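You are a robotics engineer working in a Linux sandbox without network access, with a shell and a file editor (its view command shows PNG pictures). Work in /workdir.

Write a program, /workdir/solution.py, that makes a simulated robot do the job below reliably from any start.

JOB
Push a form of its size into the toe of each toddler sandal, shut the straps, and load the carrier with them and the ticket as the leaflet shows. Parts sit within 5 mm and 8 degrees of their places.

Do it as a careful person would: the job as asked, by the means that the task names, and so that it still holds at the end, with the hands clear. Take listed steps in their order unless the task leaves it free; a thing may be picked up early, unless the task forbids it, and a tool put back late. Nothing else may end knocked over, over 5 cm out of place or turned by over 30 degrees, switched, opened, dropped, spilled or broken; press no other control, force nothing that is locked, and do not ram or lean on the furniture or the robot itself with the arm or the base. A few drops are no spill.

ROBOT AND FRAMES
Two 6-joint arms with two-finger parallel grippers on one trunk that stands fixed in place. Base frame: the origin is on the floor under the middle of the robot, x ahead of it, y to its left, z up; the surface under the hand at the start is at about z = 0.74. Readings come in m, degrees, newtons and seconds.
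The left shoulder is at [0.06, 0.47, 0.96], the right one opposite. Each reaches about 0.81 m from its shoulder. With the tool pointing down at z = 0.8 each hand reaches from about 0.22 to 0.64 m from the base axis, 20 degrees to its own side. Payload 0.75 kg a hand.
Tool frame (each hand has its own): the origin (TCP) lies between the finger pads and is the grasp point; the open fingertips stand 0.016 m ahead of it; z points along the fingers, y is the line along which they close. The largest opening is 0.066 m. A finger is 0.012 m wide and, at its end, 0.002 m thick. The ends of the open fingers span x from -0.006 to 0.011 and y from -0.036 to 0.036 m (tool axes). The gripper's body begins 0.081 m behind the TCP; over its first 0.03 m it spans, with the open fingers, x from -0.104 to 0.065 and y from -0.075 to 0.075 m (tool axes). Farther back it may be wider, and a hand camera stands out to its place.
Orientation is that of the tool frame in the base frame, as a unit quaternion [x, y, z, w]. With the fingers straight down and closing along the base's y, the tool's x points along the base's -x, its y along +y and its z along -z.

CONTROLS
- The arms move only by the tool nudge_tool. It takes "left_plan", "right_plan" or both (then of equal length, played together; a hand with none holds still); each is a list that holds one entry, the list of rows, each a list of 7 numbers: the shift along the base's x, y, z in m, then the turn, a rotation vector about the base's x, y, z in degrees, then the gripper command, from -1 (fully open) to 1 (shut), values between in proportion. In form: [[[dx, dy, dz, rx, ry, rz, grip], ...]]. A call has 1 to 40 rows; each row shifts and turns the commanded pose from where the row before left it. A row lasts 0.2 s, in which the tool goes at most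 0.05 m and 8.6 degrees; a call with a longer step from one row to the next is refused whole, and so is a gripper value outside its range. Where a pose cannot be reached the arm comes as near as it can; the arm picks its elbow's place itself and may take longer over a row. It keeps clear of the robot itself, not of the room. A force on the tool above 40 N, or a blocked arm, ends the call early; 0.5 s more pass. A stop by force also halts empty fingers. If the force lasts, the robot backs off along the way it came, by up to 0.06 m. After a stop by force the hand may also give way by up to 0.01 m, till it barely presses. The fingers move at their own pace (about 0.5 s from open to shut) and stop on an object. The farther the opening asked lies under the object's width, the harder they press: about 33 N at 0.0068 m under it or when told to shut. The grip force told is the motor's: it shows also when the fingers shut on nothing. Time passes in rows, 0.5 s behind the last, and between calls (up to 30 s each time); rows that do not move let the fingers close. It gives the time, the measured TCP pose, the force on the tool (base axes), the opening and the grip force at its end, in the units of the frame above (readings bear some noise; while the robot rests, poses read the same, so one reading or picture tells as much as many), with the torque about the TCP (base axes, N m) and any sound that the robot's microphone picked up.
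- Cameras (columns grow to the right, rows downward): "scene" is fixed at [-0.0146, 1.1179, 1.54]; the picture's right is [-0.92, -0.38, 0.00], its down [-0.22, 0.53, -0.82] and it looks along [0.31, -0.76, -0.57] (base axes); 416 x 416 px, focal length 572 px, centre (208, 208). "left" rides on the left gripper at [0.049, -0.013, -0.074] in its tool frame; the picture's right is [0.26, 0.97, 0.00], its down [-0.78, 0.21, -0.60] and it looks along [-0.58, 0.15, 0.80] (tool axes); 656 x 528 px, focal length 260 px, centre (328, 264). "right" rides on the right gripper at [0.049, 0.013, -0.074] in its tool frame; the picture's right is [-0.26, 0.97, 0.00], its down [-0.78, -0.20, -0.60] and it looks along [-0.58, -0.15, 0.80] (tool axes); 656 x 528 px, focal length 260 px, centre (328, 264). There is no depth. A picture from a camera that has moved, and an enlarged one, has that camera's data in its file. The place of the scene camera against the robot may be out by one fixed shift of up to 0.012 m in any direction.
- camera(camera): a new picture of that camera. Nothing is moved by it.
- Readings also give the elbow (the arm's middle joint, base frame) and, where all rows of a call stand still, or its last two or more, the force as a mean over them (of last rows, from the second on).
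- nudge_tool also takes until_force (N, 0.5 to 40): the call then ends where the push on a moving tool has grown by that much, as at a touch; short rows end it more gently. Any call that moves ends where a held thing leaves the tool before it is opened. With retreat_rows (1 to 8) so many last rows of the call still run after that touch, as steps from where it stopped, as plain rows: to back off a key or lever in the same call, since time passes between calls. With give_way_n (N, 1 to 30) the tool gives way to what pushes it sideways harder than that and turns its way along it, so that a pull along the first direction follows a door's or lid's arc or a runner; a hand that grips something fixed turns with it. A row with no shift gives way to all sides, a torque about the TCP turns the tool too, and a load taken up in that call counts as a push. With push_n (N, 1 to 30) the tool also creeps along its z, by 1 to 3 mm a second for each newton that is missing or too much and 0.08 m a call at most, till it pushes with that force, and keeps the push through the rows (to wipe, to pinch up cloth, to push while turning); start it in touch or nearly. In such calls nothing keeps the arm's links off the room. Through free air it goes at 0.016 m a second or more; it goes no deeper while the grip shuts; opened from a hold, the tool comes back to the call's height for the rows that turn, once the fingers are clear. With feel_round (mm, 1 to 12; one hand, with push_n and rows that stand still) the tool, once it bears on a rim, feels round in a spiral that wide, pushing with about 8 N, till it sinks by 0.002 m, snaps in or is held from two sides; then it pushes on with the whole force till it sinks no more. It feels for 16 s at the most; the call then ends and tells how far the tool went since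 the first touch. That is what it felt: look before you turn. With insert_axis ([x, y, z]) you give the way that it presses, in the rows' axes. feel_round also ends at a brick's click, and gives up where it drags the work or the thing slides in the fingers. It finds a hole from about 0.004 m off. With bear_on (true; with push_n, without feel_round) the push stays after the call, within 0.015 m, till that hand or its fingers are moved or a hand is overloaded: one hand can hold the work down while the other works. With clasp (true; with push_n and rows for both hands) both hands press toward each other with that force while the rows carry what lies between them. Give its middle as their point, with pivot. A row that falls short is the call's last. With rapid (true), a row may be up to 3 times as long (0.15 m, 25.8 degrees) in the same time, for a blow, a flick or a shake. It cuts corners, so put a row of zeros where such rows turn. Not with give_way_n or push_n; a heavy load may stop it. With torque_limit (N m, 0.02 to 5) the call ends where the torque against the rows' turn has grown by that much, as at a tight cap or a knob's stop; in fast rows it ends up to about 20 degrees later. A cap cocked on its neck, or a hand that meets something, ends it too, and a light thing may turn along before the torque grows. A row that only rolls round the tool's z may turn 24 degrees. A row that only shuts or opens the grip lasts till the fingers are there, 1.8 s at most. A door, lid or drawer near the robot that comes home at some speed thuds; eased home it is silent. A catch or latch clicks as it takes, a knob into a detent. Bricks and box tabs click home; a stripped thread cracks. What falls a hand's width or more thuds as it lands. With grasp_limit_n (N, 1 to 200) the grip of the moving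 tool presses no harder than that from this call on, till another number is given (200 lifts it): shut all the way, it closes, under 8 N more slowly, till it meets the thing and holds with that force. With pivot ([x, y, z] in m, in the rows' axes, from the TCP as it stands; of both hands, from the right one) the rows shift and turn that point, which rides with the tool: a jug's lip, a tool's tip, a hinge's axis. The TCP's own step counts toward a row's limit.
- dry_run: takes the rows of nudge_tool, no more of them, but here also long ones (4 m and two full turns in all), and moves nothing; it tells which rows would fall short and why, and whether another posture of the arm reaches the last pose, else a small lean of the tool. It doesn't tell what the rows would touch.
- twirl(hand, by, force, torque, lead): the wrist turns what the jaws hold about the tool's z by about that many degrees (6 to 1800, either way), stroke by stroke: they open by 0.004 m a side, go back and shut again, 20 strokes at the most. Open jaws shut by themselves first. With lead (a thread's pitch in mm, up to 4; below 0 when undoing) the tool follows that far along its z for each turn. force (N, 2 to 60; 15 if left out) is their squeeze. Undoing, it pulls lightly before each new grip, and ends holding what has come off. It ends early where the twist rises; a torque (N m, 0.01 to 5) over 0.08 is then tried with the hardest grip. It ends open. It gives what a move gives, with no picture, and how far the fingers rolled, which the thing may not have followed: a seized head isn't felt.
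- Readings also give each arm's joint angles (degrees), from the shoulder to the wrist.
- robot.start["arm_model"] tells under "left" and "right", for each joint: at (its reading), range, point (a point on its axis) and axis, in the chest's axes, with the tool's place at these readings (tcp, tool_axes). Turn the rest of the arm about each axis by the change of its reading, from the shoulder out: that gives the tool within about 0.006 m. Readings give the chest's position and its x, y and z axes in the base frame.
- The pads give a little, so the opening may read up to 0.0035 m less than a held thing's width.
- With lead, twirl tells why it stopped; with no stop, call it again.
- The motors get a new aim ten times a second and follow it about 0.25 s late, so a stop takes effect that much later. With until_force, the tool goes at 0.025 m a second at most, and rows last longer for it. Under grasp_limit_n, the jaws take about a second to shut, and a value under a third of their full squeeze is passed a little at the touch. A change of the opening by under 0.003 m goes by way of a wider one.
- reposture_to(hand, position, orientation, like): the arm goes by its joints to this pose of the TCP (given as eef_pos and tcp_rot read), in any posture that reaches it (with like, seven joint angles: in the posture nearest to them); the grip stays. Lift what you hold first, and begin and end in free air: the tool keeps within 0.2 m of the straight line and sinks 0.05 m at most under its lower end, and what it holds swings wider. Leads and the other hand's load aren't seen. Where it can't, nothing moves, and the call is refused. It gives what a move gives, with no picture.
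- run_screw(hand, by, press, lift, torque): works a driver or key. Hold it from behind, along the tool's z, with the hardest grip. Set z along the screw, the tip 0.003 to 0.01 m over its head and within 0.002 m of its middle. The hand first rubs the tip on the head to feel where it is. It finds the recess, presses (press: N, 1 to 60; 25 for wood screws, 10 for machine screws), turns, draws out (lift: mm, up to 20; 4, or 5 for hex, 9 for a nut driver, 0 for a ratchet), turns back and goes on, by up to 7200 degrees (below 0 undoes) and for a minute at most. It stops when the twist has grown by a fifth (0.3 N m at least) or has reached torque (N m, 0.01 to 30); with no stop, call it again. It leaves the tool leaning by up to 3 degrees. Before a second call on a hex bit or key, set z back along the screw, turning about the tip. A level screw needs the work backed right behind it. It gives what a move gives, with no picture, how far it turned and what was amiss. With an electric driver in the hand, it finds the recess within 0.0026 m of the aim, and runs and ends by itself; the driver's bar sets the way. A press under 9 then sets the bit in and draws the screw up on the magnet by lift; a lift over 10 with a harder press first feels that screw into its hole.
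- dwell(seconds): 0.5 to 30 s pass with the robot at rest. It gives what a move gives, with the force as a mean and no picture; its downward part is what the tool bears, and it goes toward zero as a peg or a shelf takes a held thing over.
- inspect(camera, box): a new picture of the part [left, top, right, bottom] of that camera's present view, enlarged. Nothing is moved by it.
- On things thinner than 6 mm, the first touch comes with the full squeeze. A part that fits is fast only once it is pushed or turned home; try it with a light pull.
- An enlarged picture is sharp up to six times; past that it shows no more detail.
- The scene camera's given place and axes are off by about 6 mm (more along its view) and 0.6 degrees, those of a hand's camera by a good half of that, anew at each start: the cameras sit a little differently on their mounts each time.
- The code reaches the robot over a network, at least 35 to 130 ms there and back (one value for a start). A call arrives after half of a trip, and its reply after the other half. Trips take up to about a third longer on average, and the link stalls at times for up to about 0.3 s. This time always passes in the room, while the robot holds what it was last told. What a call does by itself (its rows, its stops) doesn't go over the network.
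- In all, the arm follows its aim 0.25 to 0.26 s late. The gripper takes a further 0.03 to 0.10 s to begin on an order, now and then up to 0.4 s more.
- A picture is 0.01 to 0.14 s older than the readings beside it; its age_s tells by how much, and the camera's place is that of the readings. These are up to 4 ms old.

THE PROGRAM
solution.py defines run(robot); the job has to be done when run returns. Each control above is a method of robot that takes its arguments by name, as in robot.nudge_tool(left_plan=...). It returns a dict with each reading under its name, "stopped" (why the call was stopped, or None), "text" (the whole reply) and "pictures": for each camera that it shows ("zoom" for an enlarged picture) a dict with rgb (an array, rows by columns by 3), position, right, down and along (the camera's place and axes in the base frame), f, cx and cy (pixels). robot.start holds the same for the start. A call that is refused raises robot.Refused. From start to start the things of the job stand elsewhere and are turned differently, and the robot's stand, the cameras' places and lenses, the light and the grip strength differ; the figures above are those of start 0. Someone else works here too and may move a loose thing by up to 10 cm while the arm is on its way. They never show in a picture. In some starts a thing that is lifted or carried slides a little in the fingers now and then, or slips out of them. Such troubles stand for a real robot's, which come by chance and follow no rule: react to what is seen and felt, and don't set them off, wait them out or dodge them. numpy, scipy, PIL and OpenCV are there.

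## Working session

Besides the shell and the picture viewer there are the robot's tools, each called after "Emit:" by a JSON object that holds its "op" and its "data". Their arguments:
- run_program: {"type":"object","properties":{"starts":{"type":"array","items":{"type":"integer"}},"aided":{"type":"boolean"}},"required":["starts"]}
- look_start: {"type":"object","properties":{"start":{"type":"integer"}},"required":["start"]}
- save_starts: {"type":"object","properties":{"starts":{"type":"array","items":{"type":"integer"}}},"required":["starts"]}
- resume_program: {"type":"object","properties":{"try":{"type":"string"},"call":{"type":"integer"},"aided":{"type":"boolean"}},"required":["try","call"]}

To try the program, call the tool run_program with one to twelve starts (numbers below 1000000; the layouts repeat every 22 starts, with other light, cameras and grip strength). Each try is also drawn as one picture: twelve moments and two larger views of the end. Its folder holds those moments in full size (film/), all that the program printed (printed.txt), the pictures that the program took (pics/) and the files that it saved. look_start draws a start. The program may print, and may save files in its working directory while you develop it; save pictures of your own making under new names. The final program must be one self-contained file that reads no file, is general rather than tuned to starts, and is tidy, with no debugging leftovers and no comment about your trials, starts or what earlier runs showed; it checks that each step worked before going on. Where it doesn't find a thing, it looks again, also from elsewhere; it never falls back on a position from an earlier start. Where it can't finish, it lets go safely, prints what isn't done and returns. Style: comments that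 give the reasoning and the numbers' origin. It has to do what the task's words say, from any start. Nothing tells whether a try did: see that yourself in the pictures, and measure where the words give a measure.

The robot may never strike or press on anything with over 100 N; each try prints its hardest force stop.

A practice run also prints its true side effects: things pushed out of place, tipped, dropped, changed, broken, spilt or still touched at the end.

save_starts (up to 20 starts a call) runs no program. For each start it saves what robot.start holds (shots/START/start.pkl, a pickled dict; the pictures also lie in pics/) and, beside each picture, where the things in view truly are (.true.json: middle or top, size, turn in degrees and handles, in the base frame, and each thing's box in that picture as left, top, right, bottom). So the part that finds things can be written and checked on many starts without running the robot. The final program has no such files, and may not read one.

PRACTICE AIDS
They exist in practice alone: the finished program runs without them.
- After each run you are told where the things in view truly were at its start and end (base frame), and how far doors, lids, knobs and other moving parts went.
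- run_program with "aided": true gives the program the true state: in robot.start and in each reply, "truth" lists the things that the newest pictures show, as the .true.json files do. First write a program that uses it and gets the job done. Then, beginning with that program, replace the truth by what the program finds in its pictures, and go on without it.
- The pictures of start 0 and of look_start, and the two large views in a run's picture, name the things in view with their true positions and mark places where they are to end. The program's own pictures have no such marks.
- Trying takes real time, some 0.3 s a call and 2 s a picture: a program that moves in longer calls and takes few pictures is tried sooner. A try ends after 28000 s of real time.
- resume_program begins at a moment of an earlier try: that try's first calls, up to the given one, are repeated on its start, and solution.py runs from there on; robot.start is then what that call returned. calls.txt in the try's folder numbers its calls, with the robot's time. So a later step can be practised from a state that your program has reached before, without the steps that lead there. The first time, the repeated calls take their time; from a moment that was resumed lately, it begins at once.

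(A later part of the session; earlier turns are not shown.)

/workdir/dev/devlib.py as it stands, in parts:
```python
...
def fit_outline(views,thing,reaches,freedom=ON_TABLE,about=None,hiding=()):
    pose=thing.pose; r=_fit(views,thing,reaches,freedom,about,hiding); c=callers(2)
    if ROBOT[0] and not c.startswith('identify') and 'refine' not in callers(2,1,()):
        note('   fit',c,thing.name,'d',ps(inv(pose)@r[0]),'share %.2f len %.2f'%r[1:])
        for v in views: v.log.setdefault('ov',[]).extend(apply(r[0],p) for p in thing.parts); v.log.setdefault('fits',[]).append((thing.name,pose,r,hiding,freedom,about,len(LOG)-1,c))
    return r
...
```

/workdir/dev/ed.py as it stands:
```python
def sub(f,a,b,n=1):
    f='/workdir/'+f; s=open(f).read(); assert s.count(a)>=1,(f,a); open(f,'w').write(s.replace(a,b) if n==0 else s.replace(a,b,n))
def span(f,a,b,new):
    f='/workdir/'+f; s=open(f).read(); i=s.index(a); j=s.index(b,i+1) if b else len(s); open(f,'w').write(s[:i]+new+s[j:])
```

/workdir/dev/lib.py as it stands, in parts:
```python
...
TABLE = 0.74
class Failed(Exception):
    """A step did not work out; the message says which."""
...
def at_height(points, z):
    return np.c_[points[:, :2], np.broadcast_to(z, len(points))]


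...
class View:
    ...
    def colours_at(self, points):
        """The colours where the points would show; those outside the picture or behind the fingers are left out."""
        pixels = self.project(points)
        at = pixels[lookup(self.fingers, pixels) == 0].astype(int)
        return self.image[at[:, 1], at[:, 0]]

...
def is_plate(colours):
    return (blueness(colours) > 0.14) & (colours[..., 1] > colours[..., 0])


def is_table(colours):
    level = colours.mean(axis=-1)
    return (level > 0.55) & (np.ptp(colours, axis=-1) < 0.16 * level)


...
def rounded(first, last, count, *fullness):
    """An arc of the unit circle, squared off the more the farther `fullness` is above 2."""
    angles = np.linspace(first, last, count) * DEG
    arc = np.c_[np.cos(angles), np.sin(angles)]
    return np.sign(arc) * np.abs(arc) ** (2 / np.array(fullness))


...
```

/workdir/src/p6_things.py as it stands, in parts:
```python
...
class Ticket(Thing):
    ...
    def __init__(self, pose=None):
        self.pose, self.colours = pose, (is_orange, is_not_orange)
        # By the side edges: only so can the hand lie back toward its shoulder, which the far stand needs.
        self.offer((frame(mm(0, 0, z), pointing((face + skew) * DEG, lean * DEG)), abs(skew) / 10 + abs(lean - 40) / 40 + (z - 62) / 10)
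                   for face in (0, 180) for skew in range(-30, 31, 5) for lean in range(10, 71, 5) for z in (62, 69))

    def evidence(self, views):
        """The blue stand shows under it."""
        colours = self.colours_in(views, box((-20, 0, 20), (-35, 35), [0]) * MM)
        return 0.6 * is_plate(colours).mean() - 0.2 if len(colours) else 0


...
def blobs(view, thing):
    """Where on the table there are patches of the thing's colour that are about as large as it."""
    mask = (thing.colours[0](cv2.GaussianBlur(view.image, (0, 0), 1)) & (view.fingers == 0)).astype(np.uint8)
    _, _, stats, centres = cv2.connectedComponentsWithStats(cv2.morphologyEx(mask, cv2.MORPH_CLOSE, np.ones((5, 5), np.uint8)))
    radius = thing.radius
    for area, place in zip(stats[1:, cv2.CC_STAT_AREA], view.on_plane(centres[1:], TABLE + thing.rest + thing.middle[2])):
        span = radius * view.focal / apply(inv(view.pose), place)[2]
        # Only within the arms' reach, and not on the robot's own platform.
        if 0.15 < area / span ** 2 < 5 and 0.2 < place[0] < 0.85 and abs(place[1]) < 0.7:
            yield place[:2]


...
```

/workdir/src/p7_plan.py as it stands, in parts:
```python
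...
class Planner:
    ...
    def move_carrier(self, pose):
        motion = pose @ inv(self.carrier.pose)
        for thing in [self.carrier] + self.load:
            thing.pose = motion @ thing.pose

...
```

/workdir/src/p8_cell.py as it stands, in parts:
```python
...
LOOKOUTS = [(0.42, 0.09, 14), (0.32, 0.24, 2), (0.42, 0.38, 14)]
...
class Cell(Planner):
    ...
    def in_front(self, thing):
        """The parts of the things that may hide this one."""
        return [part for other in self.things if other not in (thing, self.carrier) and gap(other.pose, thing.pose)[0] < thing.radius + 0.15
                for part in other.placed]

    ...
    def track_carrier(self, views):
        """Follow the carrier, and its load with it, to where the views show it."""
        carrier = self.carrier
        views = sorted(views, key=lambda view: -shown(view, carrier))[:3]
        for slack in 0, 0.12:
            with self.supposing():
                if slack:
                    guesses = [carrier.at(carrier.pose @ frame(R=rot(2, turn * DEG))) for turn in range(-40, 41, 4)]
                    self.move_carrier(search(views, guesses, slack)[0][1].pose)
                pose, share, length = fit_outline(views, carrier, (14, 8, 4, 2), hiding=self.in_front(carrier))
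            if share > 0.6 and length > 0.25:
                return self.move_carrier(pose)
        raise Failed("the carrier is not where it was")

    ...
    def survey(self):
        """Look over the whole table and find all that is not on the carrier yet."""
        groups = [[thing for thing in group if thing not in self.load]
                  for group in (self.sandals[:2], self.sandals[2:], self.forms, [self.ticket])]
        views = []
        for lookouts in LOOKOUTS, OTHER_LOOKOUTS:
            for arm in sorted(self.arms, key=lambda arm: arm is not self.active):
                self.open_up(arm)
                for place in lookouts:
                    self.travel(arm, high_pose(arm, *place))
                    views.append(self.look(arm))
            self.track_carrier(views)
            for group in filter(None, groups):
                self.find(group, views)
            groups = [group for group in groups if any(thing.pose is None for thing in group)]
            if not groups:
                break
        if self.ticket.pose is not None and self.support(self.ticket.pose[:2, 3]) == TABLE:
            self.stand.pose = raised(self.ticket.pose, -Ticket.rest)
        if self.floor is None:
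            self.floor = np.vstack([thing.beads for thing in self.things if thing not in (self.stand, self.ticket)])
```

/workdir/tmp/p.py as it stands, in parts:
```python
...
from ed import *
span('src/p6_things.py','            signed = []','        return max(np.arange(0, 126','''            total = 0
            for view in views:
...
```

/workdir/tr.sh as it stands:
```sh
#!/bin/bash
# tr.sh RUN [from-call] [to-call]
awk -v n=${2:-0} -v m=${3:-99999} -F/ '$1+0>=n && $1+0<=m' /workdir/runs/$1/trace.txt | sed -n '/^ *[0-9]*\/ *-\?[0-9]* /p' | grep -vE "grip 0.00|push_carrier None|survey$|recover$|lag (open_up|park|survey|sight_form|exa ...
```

View /workdir/tmp/m.png

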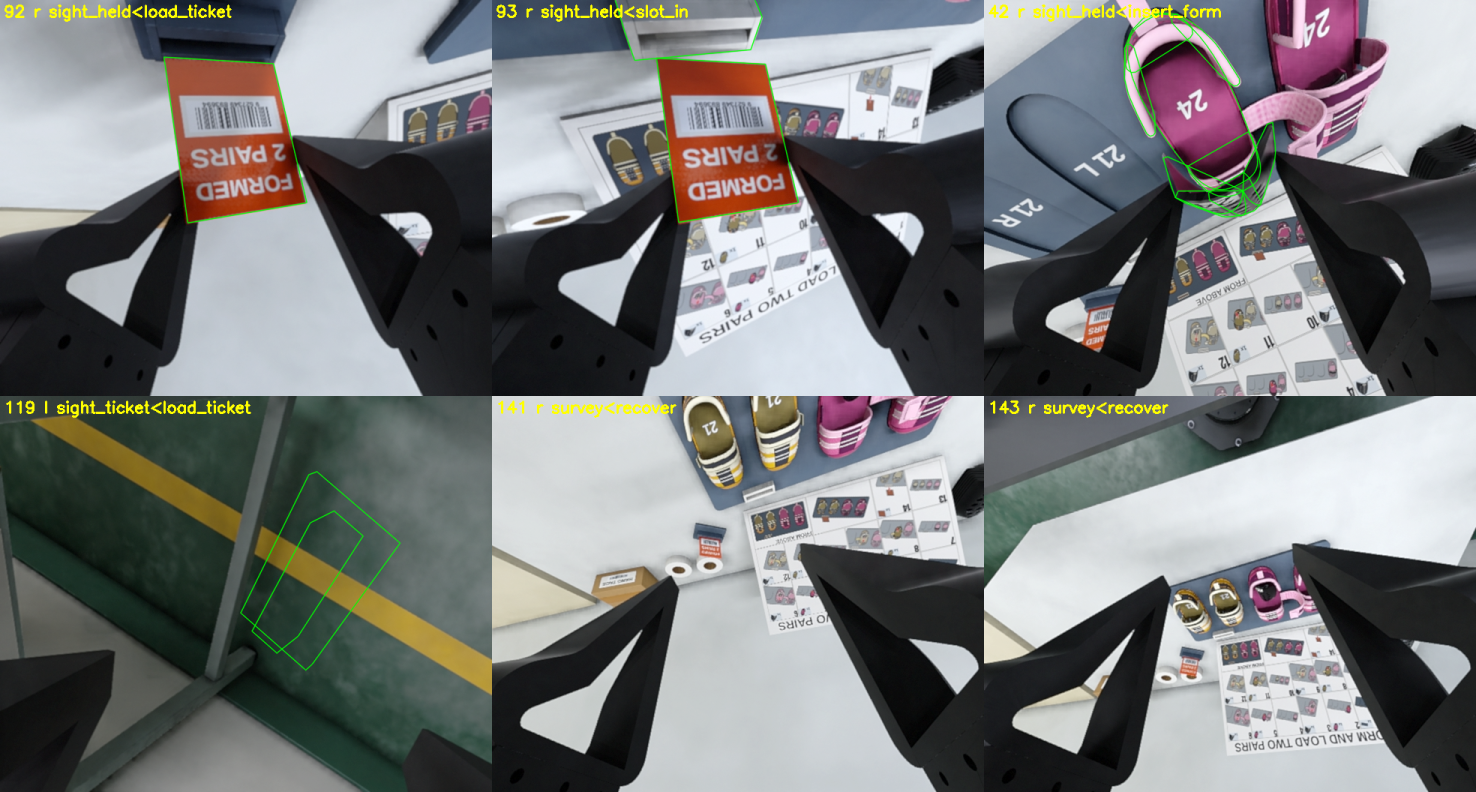

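```bash
cd /workdir; python3 - <<'E'
import sys; sys.path.insert(0,'dev')
from ed import *
A='src/p2_arm.py'; T='src/p6_things.py'; P='src/p7_plan.py'; C='src/p8_cell.py'; J='src/p9_job.py'
sub(T,"return 0.6 * is_plate(colours).mean() - 0.2 if len(colours) else 0","return 1.2 * is_plate(colours).mean() - 0.6 if len(colours) else 0")
sub(T,"""        # Only within the arms' reach, and not on the robot's own platform.
        if 0.15 < area / span ** 2 < 5 and 0.2 < place[0] < 0.85 and abs(place[1]) < 0.7:
            yield place[:2]
""","""        around = view.colours_at(at_height(place[:2] + (radius + 0.02) * rounded(0, 345, 24, 2), TABLE))
        # Only within the arms' reach, and not on the floor or on the robot's own platform.
        if (0.15 < area / span ** 2 < 5 and 0.2 < place[0] < 0.85 and abs(place[1]) < 0.7
                and np.sum(is_table(around) | is_plate(around)) > len(around) / 4):
            yield place[:2]
""")
sub(T,"abs(skew) / 10 + abs(lean - 40) / 40","(skew / 10) ** 2 + abs(lean - 40) / 40")
span(C,"                pose, share, length = fit_outline(views, carrier","        raise Failed(\"the carrier is not where","""                for reaches in (14, 8, 4), (8, 4, 2):       # the load, which hides part of the plate, moves along in between
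                    pose, share, length = fit_outline(views, carrier, reaches, hiding=self.in_front(carrier))
                    self.move_carrier(pose)
            if share > 0.45 and length > 0.25:
                return self.move_carrier(pose)
""")
sub(C,"""            self.track_carrier(views)
            for group in filter""","""            if lookouts is LOOKOUTS:
                self.track_carrier(views)
            for group in filter""")
E
./mk.sh e12; ./tr.sh 046_start3 52 73;  ./tr.sh 046_start3 150 190; cat dev/pl1.py
```

```text
 52/ 17 carrier (526.6 14.8 740.0 y-176.5.0)
 52/ 17 ticket stand (670.3 -326.6 740.0 y6.4.0)
 52/ 17 ticket (670.3 -326.6 747.5 y6.4.0)
 52/ 17 sandal 24 L (437.7 -474.3 740.0 y-85.9.0)
 52/ 17 sandal 24 R (570.6 379.8 740.0 y-108.0)
 52/ 17 sandal 21 L (583.3 -366.4 740.0 y90.6)
 52/ 17 sandal 21 R (356.2 335.9 740.0 y-11.2)
 52/ 17 form 24 (340.1 -151.8 740.0 y-133.0 p0.0 r0)
 52/ 17 form 24 (307.9 141.2 740.0 y88.2)
 52/ 17 form 21 (423.3 -289.3 740.0 y-96.5 p0.0 r0)
 52/ 17 form 21 (346.8 13.2 740.0 y39.7)
 52/ 17 ## seat the sandal 24 L
 52/ 17 seat sandal 24 L
 52/ 17 pick right sandal 24 L (-40.7 32.2 42.9 y-165.0 p-30.0 r-180.0)
 54/ 18 sight pick sandal 24 L d (0.4 0.6 0 y-0.8.0) score 1.22 1.22
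 59/ 18 put_down right (548.1 -141.7 747.0 y-176.5.0)
 59/ 18 carry 61 [ 36 89 114 91 75 68 69 77 86 98 110 116 61 21 29 33] cpu 0.5
 62/ 19 fit sight_held<put_down sandal 24 L d (-0.3 4.4 -0.2 y2.7 p0.3 r1.8) share 0.37 len 0.29
 64/ 19 lag put_down<seat [1.2 1. 3.6] [ 0.3 -0.3 0.2] op 0.0036
 72/ 21 sight examine sandal 24 L d (0.6 0 -0.1 y-0.4 p-1.7 r0.4) score 1.27 1.27
 72/ 21 strap 64 []
 72/ 21 off (0.5 0.3 -0.1 y-0.4 p-1.7 r0.4)
 72/ 21 ## put a form into the sandal 24 L
 72/ 21 insert_form sandal 24 L
 72/ 21 FAIL Trying to put a form into the sandal 24 L: no hand can bring the form 24 to its place.
 150/ 51 ## put a form into the sandal 24 L
 150/ 51 insert_form sandal 24 L
 150/ 51 FAIL Trying to put a form into the sandal 24 L: no hand can bring the form 24 to its place.
 165/ 57 ## seat the sandal 24 R
 165/ 57 seat sandal 24 R
 165/ 57 pick left sandal 24 R (-40.0 -32.4 42.0 y165.0 p-40.0 r180.0)
 169/ 58 sight pick sandal 24 R d (1.0 -1.2 0 y-0.5) score 1.54 1.54
 174/ 58 put_down left (541.5 -29.6 747.0 y-176.5)
 174/ 58 carry 45 [36 92 91 89 88 87 87 87 89 91 92 33] cpu 0.2
 176/ 58 lag put_down<seat [ 3.6 -0.9 8.2] [-0.5 -0.6 0.6] op 0.0035
 177/ 59 fit sight_held<put_down sandal 24 R d (1.3 -2.3 2.2 y-2.2 p0.8 r-0.4) share 0.73 len 0.25
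 179/ 59 lag put_down<seat [ 3. -2.1 9. ] [-0.7 -0.7 -0.1] op 0.0036
 187/ 61 fit track_carrier<examine carrier d (-5.0 19.6 0 y-0.6 p0.0 r0) share 0.51 len 1.34
 187/ 61 fit track_carrier<examine carrier d (1.0 7.1 0 y-0.6 p0.0 r0) share 0.59 len 1.43
 187/ 61 FAIL Trying to seat the sandal 24 R: the carrier is not where it was.
import sys; sys.path.insert(0,'/workdir/dev'); sys.path.insert(0,'/workdir')
from lib import *
import json,glob,time
class Rb: pass
def mkarm(name,st=8):
    r=Rb(); r.start=pickle.load(open(f'/workdir/shots/{st%22}/start.pkl','rb')); return Arm(r,name)
def layout(st):
    th={}
    for f in glob.glob(f'/workdir/shots/{st}/pics/*.true.json'):
        for t in json.load(open(f))['things']: th[(t['name'],tuple(t['centre']))]=t
    out={}
    for (n,_),t in sorted(th.items()):
        if 'yaw' not in t: continue
        T=flat(t['centre'][0],t['centre'][1],(t['yaw']+90)*DEG)
        if 'toddler sandal' in n and 'strap' not in n: T=T@frame(pos(7*(1 if 'pink' in n else .895),0,0))
        out.setdefault(n,[]).append(T)
    return out
def world(st):
    Y=layout(st); P=Planner([mkarm('left',st),mkarm('right',st)]); P.carrier.pose=Y['sandal carrier'][0]
    for s in P.sandals: s.pose=Y[f"{'pink' if s.size==24 else 'yellow'} {'left' if s.foot>0 else 'right'} toddler sandal"][0]
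    for f,T in zip(P.forms,Y['large toe form']+Y['small toe form']): f.pose=T
    P.stand.pose=Y['lot ticket'][0]; P.ticket.pose=raised(P.stand.pose,.0075)
    P.leaflet_foot=P.carrier.beads[:,0].max()+.015
    P.floor=np.vstack([t.beads[:,:2] for t in [P.carrier]+P.sandals+P.forms if t.pose is not None])
    return P
def carry(P,th,goals):
    out=''
    for _ in range(3):
        c,arm,hold,stop=P.transfer(th,goals); out+=' %s%.1f'%(arm.name[0],c)
        if stop is None: return out
        out+='>(%.2f %.2f%s)'%(stop[0,3],stop[1,3],'c'*int(stop[2,3]>.745)); th.pose=stop
    return out+'!!'
def shift(P,f,easy):
    d=P.best_shift(f,easy)
    if d is None: return np.zeros(3)
    P.move_carrier(P.carrier.pose@frame(d)); return d
if __name__=='__main__':
  for st in map(int,sys.argv[1:]):
    P=world(st); tot=0; t=time.time()
    for s in P.sandals:
        c0=P.seating_cost(s); d=shift(P,lambda:P.seating_cost(s)+min(P.stuffing_cost(s),15),6) if c0>3 else np.zeros(3); tot+=d; line='%2d %s %4.1f'%(st,s.name[7:],c0)
        if d.any(): line+=' SHIFT%s->%.1f'%((d[:2]*1e3).round(),P.seating_cost(s))
        line+=carry(P,s,P.accesses(s,P.carrier.place_of(s))); s.pose=P.carrier.place_of(s); P.load.append(s)
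        c0=P.stuffing_cost(s); d=shift(P,lambda:P.stuffing_cost(s),6.5); tot+=d
        if d.any(): line+=' | %.1f SHIFT%s'%(c0,(d[:2]*1e3).round())
        F=[f for f in P.forms if f.size==s.size and f not in P.load and f.pose is not None] or [Form(s.size,flat(.33,0,0))]; G=P.insertions(F[0],s)
        f=min(F,key=lambda f:P.transfer(f,G)[0]); line+=' | ins%.1f'%G.min()+carry(P,f,G)
        f.pose=s.pose@frame(mm(-9,0,FOOTBED*s.scale)); P.load.append(f); line+=' push%.1f'%P.form_stroke(s,f)[0]
        f.pose=s.form_home; line+=' strap%.1f'%P.strap_stroke(s)[0]; s.strap=0
        print(line,flush=True)
    c0=P.ticket_plan()[0]; d=shift(P,lambda:P.ticket_plan()[0],4); tot+=d
    print('%2d ticket %.1f shift %s -> %.1f; total %s back %.1f  %.0fs'%(st,c0,(d[:2]*1e3).round(),P.ticket_plan()[0],(tot[:2]*1e3).round(),P.carrier_stroke(-tot)[0] if abs(tot[1])>.001 else 0,time.time()-t),flush=True)
```

```bash
cd /workdir; ls; wc -l src/*.py dev/*.py | tail -50; cat src/p9_job.py
```

```text
__pycache__
chk.py
dev
mk.sh
mont.py
pics
runs
shots
solution.py
src
start0
tab.py
tmp
tr.sh
    13 dev/e3.py
    27 dev/e4.py
    33 dev/e5.py
    38 dev/e6.py
    21 dev/e7.py
    25 dev/e8.py
    58 dev/e9.py
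     4 dev/ed.py
    39 dev/errm.py
    77 dev/fitshape.py
    68 dev/fitshape2.py
    20 dev/fitshape3.py
    32 dev/fitshape4.py
    60 dev/fitshape5.py
    20 dev/fitshape6.py
    30 dev/fr.py
    20 dev/fr2.py
    26 dev/fr3.py
    25 dev/fr4.py
    24 dev/fr5.py
    14 dev/fr6.py
    20 dev/ih.py
    54 dev/ins.py
    35 dev/kf1.py
     9 dev/kf2.py
     5 dev/kf3.py
     5 dev/kf4.py
     9 dev/lab.py
    25 dev/lay.py
    13 dev/lay2.py
    10 dev/lay3.py
     9 dev/lg.py
  2311 dev/lib.py
    39 dev/off.py
    52 dev/pl1.py
    17 dev/pl2.py
    11 dev/pl3.py
     9 dev/plot.py
    11 dev/r22.py
     7 dev/r24.py
    21 dev/recal.py
    24 dev/sh.py
     6 dev/t1.py
    14 dev/t2.py
    18 dev/t3.py
    12 dev/t4.py
     7 dev/tk.py
    12 dev/top.py
    43 dev/vw.py
  6618 total


# ---------------------------------------------------------------- the job

SEEN = 0.75         # a score of refine() for a thing that is about where it is expected
IN_POCKET = np.r_[0.01, 0.01, 2 * MM, 0.04, 0.02, 0.1]          # how a sandal may lie, perhaps on the pocket's rim
IN_SLOT = np.r_[1 * MM, 1 * MM, 1 * MM, 0.02, 0.06, 0.03]
MOST_TRIES = 6


def from_behind(pose, turn, slope):
    """The direction of a look from behind a thing, turned and sloping down by these angles (degrees)."""
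    return pose[:3, :3] @ rot(2, turn * DEG) @ rot(1, slope * DEG)[:, 0]


class Job(Cell):
    """The steps of the leaflet. Each raises Failed if it finds that it has not worked."""

    def __init__(self, robot):
        super().__init__(robot)
        self.tries = collections.Counter()
        self.source = None      # where the held thing was taken from
        self.pushed = np.zeros(3)       # how far the carrier has been pushed, in its own frame

    # -- taking and putting down

    def sight(self, thing, views, freedom=ON_TABLE):
        """Refine a thing's pose from close views; it may have been moved by a centimetre or two."""
        turned = [thing.at(thing.pose @ frame(R=rot(2, turn * DEG))) for turn in range(-15, 16, 5)]
        score, seen = max((refine(views, guess, freedom, hiding=self.in_front(thing))
                           for guess in (thing, search(views, turned, 0.02)[0][1])), key=lambda entry: entry[0])
        if score < SEEN:
            raise Failed(f"the {thing.name} is not where it was")
        thing.pose = seen.pose

    def check_grip(self, arm):
        low, high = self.held.held_opening
        if not low < arm.opening < high:
            raise Failed(f"the {self.held.name} is not between the fingers")

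    def pick(self, arm, thing, hold):
        self.open_up(arm)
        self.travel(arm, approach(thing.pose @ hold)[-1])
        self.sight(thing, [self.look(arm)])
        way = approach(thing.pose @ hold)
        arm.set_opening(thing.approach_opening, grasp_limit_n=thing.grip_force)
        try:
            arm.move(way[2], way[1], step=0.012, tolerance=0.0018)
            arm.move(way[0], step=0.005, tolerance=0.0013)
            arm.set_opening(0)
            self.held, self.hold, self.source = thing, inv(thing.pose) @ arm.pose, thing.pose
            self.check_grip(arm)
            arm.move(way[1], raised(way[0], CARRYING_HEIGHT + 0.002), step=0.007)
            self.check_grip(arm)
        except Failed:
            self.let_go(arm, thing.approach_opening, way[1:])
            raise

    def let_go(self, arm, opening, way):
        self.held = None
        arm.set_opening(opening, grasp_limit_n=200)
        arm.move(*way, step=0.008)

    def put_down(self, arm, pose, look=True):
        thing = self.held
        self.travel(arm, raised(pose @ self.hold, CARRYING_HEIGHT + 0.005))
        if look:
            self.sight_held(arm)
        way = approach(pose @ self.hold)
        arm.move(way[1], step=0.008, tolerance=0.001)
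        arm.move(raised(way[0], -0.0015), step=0.004, free=False)
        thing.pose = pose
        self.let_go(arm, thing.approach_opening, way[1:])

    def fetch(self, thing, goals):
        """Take up the thing by a hold that suits its use, by way of a stop if need be. Returns the arm."""
        for _ in range(3):
            cost, arm, hold, stop = self.transfer(thing, goals)
            if cost == np.inf:
                break
            self.pick(arm, thing, hold)
            if stop is None:
                return arm
            self.put_down(arm, stop)
        raise Failed(f"no hand can bring the {thing.name} to its place")

    def sight_held(self, arm, hiding=()):
        """See how the held thing lies between the fingers. Returns the view."""
        self.check_grip(arm)
        view = self.look(arm)
        self.held.pose = view.tool @ inv(self.hold)
        pose, share, _ = fit_outline([view], self.held, (9, 6, 4, 2), self.held.play, view.tool, hiding)
        if share < 0.25:
            raise Failed(f"the {self.held.name} has turned in the fingers")
        self.held.pose, self.hold = pose, inv(pose) @ view.tool
        return view

    # -- the carrier

    def nearest_arm(self, pose):
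        return min(self.arms, key=lambda arm: np.linalg.norm(arm.shoulder - pose[:3, 3]) - 0.12 * (arm is self.active))

    def check_carrier(self, arm):
        self.track_carrier(self.look_round(arm, self.carrier.pose[:3, 3], [(0.3, 0, -1)]))

    def push_carrier(self, shift):
        if shift is None:
            return
        _, arm, way = self.carrier_stroke(shift)
        if arm is None:
            raise Failed("no hand can push the carrier")
        self.open_up(arm)
        self.travel(arm, way[0])
        arm.move(*way[1:-1], step=0.012, tolerance=0.0015)
        along, push = unit(way[-1][:3, 3] - way[-2][:3, 3]), self.carrier.pose[:3, :3] @ shift
        edge = beads(apply(self.carrier.pose, ring(*PLATE_HALF, PLATE_TOP)), 0, MM)
        touch = first_touch(hand(FULL_OPENING), way[-1], along, np.vstack([edge, self.obstacles()]))
        end = shifted(touch, push)
        try:
            arm.move(touch, end, step=0.005, free=False)
            lag = (end[:3, 3] - arm.pose[:3, 3]) @ unit(push)       # the soft arm trails by about 1 mm for each newton
            arm.move(shifted(end, np.clip(lag, 0, 0.012) * unit(push)), step=0.005, free=False)
        finally:
            self.move_carrier(shifted(self.carrier.pose, push))
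            self.pushed += shift
            arm.move(shifted(arm.pose, -0.012 * along), step=0.008)
        self.check_carrier(arm)

    def restore_carrier(self):
        """Push the carrier back to about where it stood, as far as a hand can."""
        options = [-self.pushed * share * (slant, 1, 0) for share in (1, 0.8, 0.6) for slant in (1, 0)]
        self.push_carrier(next((shift for shift in options if self.carrier_stroke(shift)[0] < 4), None))
        self.pushed[:] = 0

    # -- sandals

    def examine(self, sandal):
        """Look at a sandal on the carrier from two sides; it is part of the load while it sits in its pocket."""
        views = self.look_round(self.nearest_arm(sandal.pose), apply(sandal.pose, sandal.middle),
                                [from_behind(sandal.pose, turn, 58) for turn in (-50, 50)])
        self.track_carrier(views)
        if sandal in self.load:
            self.load.remove(sandal)
        self.sight(sandal, views, IN_POCKET)
        angle = sandal.strap_angle(views)
        sandal.latched &= angle < 20 * DEG
        sandal.strap = 0 if sandal.latched else STRAP_OPEN if abs(angle - STRAP_OPEN) < 10 * DEG else angle
        if self.is_seated(sandal):
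            sandal.pose = flat(*sandal.pose[:2, 3], yaw_of(sandal.pose), self.carrier.place_of(sandal)[2, 3])
            self.load.append(sandal)

    def is_seated(self, sandal):
        """A pocket has 3 mm of play and is 5 mm deep, so a sandal that is level and low and near enough is in it."""
        off = inv(self.carrier.place_of(sandal)) @ sandal.pose
        ends = box((-70, 70), (-25, 25), [0]) * sandal.scale * MM
        errors = apply(off, ends) - ends
        return np.abs(errors[:, :2]).max() < 4.5 * MM and errors[:, 2].max() < 4.3 * MM

    def seat(self, sandal):
        if sandal.pose is None:
            raise Failed(f"the {sandal.name} is not to be seen")
        if self.seating_cost(sandal) > 3:
            self.push_carrier(self.best_shift(lambda: self.seating_cost(sandal) + min(self.stuffing_cost(sandal), 15), 6))
        arm = self.fetch(sandal, self.accesses(sandal, self.carrier.place_of(sandal)))
        self.put_down(arm, self.carrier.place_of(sandal))
        self.examine(sandal)

    # -- forms

    def insert_form(self, sandal):
        self.push_carrier(self.best_shift(lambda: self.stuffing_cost(sandal), 6.5))
        forms = [form for form in self.forms if form.size == sandal.size and form.pose is not None]
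        if not forms:
            raise Failed(f"no form {sandal.size} is to be seen")
        goals = self.insertions(forms[0], sandal)
        form = min(forms, key=lambda form: self.transfer(form, goals)[0])
        arm = self.fetch(form, goals)
        self.sight_held(arm)
        for again in True, False:
            _, way = self.insertion(arm, form, sandal, self.hold, 30)
            if way is None:
                raise Failed(f"the {form.name} lies badly in the fingers")
            if again:
                self.travel(arm, raised(way[-1], 0.02))
                self.sight(sandal, [self.sight_held(arm)], np.r_[1.5 * MM, 1.5 * MM, 1e-5, 1e-5, 1e-5, 0.01])
        arm.move(way[-1], step=0.008, tolerance=0.0008)
        try:
            arm.move(*way[-2:5:-1], step=0.004, tolerance=0.0012)
            arm.move(*way[5::-1], step=0.004, free=False)
            self.check_grip(arm)
        except Failed:
            arm.move(*way[len(way) // 2:], step=0.006)
            raise
        self.let_go(arm, arm.opening + 0.007, way[1::2] + way[-1:])
        released = inv(sandal.pose) @ way[0] @ inv(self.hold)
        sandal.form = form.at(frame((released[0, 3], 0, FOOTBED * sandal.scale * MM)))
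        self.forms.remove(form)

    def sight_form(self, sandal):
        """Find where the form lies in the sandal, and whether it is home."""
        views = self.look_round(self.nearest_arm(sandal.pose), apply(sandal.pose, sandal.middle),
                                [from_behind(sandal.pose, turn, 72) for turn in (-50, 50)], 0.1)
        self.sight(sandal, views, np.r_[0.01, 0.01, 1e-5, 1e-5, 1e-5, 0.05])
        hiding = sandal.placed[1:]
        guesses = [sandal.form.at(sandal.pose @ frame(mm(x, 0, FOOTBED) * sandal.scale, rot(2, turn * DEG)))
                   for x in range(-20, 41, 10) for turn in range(-20, 21, 10)]
        score, form = max((refine(views, guess, hiding=hiding) for _, guess in search(views, guesses, 0.006, hiding)[:5]),
                          key=lambda entry: entry[0])
        if score < 0.45:
            self.forms.append(form)
            sandal.form = None
            raise Failed(f"the {form.name} is not to be seen in the {sandal.name}")
        sandal.form.pose = inv(sandal.pose) @ form.pose
        sandal.stuffed = (inv(sandal.form_home) @ form.pose)[0, 3] > -1.5 * MM

    def push_form(self, sandal):
        opening, ahead = CRADLE_OPENING * sandal.scale, sandal.pose[:3, 0]
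        self.sight_form(sandal)
        for beyond in 0.004, 0.006:     # the sandal first gives way in its pocket
            if sandal.stuffed:
                return
            form = sandal.form.at(sandal.pose @ sandal.form.pose)
            _, arm, way = self.form_stroke(sandal, form)
            if arm is None:
                raise Failed(f"no hand can push the {form.name}")
            end = shifted(first_touch(hand(opening), way[-1], ahead, form.at(sandal.form_home).beads), beyond * ahead)
            self.open_up(arm)
            arm.set_opening(ENTRY_OPENING)
            self.travel(arm, way[0])
            arm.move(way[1], step=0.006, tolerance=0.0013)
            arm.move(*way[2:7], step=0.003, free=False)
            arm.set_opening(opening)        # opened against the form, the fingers would flick it
            arm.move(*way[7:-1], end, step=0.004, free=False)
            arm.move(shifted(end, -0.012 * ahead), raised(shifted(end, -0.016 * ahead), 0.035), step=0.008)
            self.sight_form(sandal)

    # -- straps

    def shut_strap(self, sandal):
        _, arm, way = self.strap_stroke(sandal)
        if arm is None:
            raise Failed(f"no hand can reach the strap of the {sandal.name}")
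        self.open_up(arm)
        arm.set_opening(0)
        self.travel(arm, way[0])
        arm.move(way[1], step=0.008, tolerance=0.0015)
        shut = sandal.at(sandal.pose)
        shut.strap = 0
        touch = first_touch(hand(0), way[-1], (0, 0, -1), shut.beads[len(sandal.body_beads):])
        clicks = arm.clicks
        try:
            arm.move(*way[2:], touch, step=0.006, free=False)
            for press in 0.002, 0.004, 0.006, 0.008:
                if arm.clicks == clicks:
                    arm.move(raised(touch, -press), step=0.002, free=False)
        finally:
            arm.move(raised(touch, 0.03), step=0.008)
        sandal.strap, sandal.latched = 0, arm.clicks > clicks
        self.examine(sandal)

    # -- the ticket

    def sight_ticket(self, slot):
        """Look from two sides at the ticket as it stands in a slot."""
        self.ticket.pose = slot
        return self.look_round(self.nearest_arm(slot), apply(slot, self.ticket.middle),
                               [from_behind(np.eye(4), turn, 50) for turn in (-35, 35)], 0.08)

    def corner_first(self, arm, slot):
        """The way into a slot, which is only 2 mm longer than the ticket is wide.

        The ticket goes in tilted, one corner first; that corner is brought against the slot's end, and the
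        card is stood up on it. The numbers are the corner's sideways offset and height (mm), and the tilt.
        """
        stations = [(-3, 22, 10), (-3, 11, 10), (1.2, 11, 10), (1.5, 11, 0), (0.7, 6, 0), (0, 1, 0)]
        ways = [slot @ np.array([frame(mm(0, side * (27 + out), z), rot(0, -side * tilt * DEG)) @ frame(mm(0, -side * 27, 0))
                                 for out, z, tilt in stations]) @ self.hold for side in (1, -1)]
        return max(ways, key=lambda way: arm.margin(way).min())

    def slot_in(self, arm, block):
        """Put the held ticket into the slot of the holder or the stand, and let go."""
        for _ in range(4):
            way = self.corner_first(arm, block.pose)
            if gap(arm.goal, way[0])[0] > 0.02:
                self.travel(arm, raised(way[0], 0.008))
            arm.move(raised(way[0], 0.002), step=0.005, tolerance=0.0015)
            view = self.sight_held(arm)
            pose, share, length = fit_outline([view], block, (8, 4, 2), np.r_[2 * MM, 4 * MM, 1e-5, 1e-5, 1e-5, 0.01],
                                              hiding=self.ticket.placed)
            if share * length > 0.015:
                block.pose = pose
            way = self.corner_first(arm, block.pose)
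            arm.move(way[0], step=0.004, tolerance=0.001)
            arm.move(*way[1:-1], step=0.002, free=False)
            self.sight_held(arm, block.placed)
            x, _, z = (inv(block.pose) @ self.ticket.pose)[:3, 3]
            if abs(x) < 0.005 and z < SLOT_DEPTH - 0.005:
                arm.move(raised(way[-1], 0.006 - z), step=0.002, free=False)
                self.ticket.pose = block.pose
                return self.let_go(arm, FULL_OPENING, approach(way[-1])[2:])
            arm.move(raised(way[-1], SLOT_DEPTH + 0.008), step=0.004)
        raise Failed("the ticket does not go into the slot")

    def load_ticket(self):
        ticket = self.ticket
        if ticket.pose is None:
            raise Failed("the ticket is not to be seen")
        if gap(ticket.pose, self.carrier.pose @ Carrier.slot)[0] < 0.03:
            return self.examine_ticket(self.carrier.pose @ Carrier.slot)
        views = self.sight_ticket(ticket.pose)
        self.sight(self.stand, views)
        ticket.pose = raised(self.stand.pose, Ticket.rest)
        self.sight(ticket, views, IN_SLOT)
        self.push_carrier(self.best_shift(lambda: self.ticket_plan()[0], 4))
        cost, arm, hold, slot = self.ticket_plan()
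        if cost == np.inf:
            raise Failed("no hand can bring the ticket to its holder")
        self.pick(arm, ticket, hold)
        self.sight_held(arm)
        holder = Holder().at(self.carrier.pose @ slot)
        self.slot_in(arm, holder)
        self.examine_ticket(holder.pose)

    def examine_ticket(self, slot):
        """The ticket is part of the load while it stands in the holder; on top of it, it would be 16 mm higher."""
        ticket = self.ticket
        if ticket in self.load:
            self.load.remove(ticket)
        self.sight(ticket, self.sight_ticket(slot), IN_SLOT * 3)
        off = inv(slot) @ ticket.pose
        if np.abs(apply(off, ticket.middle) - ticket.middle).max() > 6 * MM or tilt_of(off) > 10 * DEG:
            raise Failed("the ticket does not stand in its holder")
        ticket.pose = slot
        self.load.append(ticket)

    # -- the whole

    def free_hand(self, arm):
        """Put back what the hand still holds, and open it."""
        with contextlib.suppress(Failed):       # fingers that have lost their load may take a moment to shut
            arm.send([arm.command] * 4)
        if self.held:
            with contextlib.suppress(Failed):
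                self.check_grip(arm)
                if self.held is self.ticket:
                    self.slot_in(arm, Holder().at(self.source))
                else:
                    self.put_down(arm, self.source, look=False)
        if self.held:
            self.held = None
            arm.set_opening(max(arm.opening + 0.007, 0.01), grasp_limit_n=200)
        self.open_up(arm)

    def recover(self):
        """After a step has failed: free the hand, and look where everything is now."""
        for _ in range(3):
            try:
                if self.active:
                    self.free_hand(self.active)
                return self.survey()
            except Failed as failure:
                print(f"Looking round: {failure}.")

    def due(self):
        """The next step for each sandal and for the ticket, in the leaflet's order: (what for, step, *things)."""
        for sandal in self.sandals:
            if sandal not in self.load:
                yield f"seat the {sandal.name}", self.seat, sandal
            elif not sandal.form:
                yield f"put a form into the {sandal.name}", self.insert_form, sandal
            elif not sandal.stuffed:
                yield f"push the form home in the {sandal.name}", self.push_form, sandal
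            elif not sandal.latched:
                yield f"shut the strap of the {sandal.name}", self.shut_strap, sandal
        if self.ticket not in self.load:
            yield "put the ticket into its holder", self.load_ticket
        if abs(self.pushed[1]) > 0.02:
            yield "push the carrier back", self.restore_carrier

    def attempt(self, aim, step, *things):
        self.tries[aim] += 1
        try:
            step(*things)
        except Failed as failure:
            print(f"Trying to {aim}: {failure}.")
            self.recover()

    def work(self):
        while entry := next((entry for entry in self.due() if self.tries[entry[0]] < MOST_TRIES), None):
            self.attempt(*entry)
```

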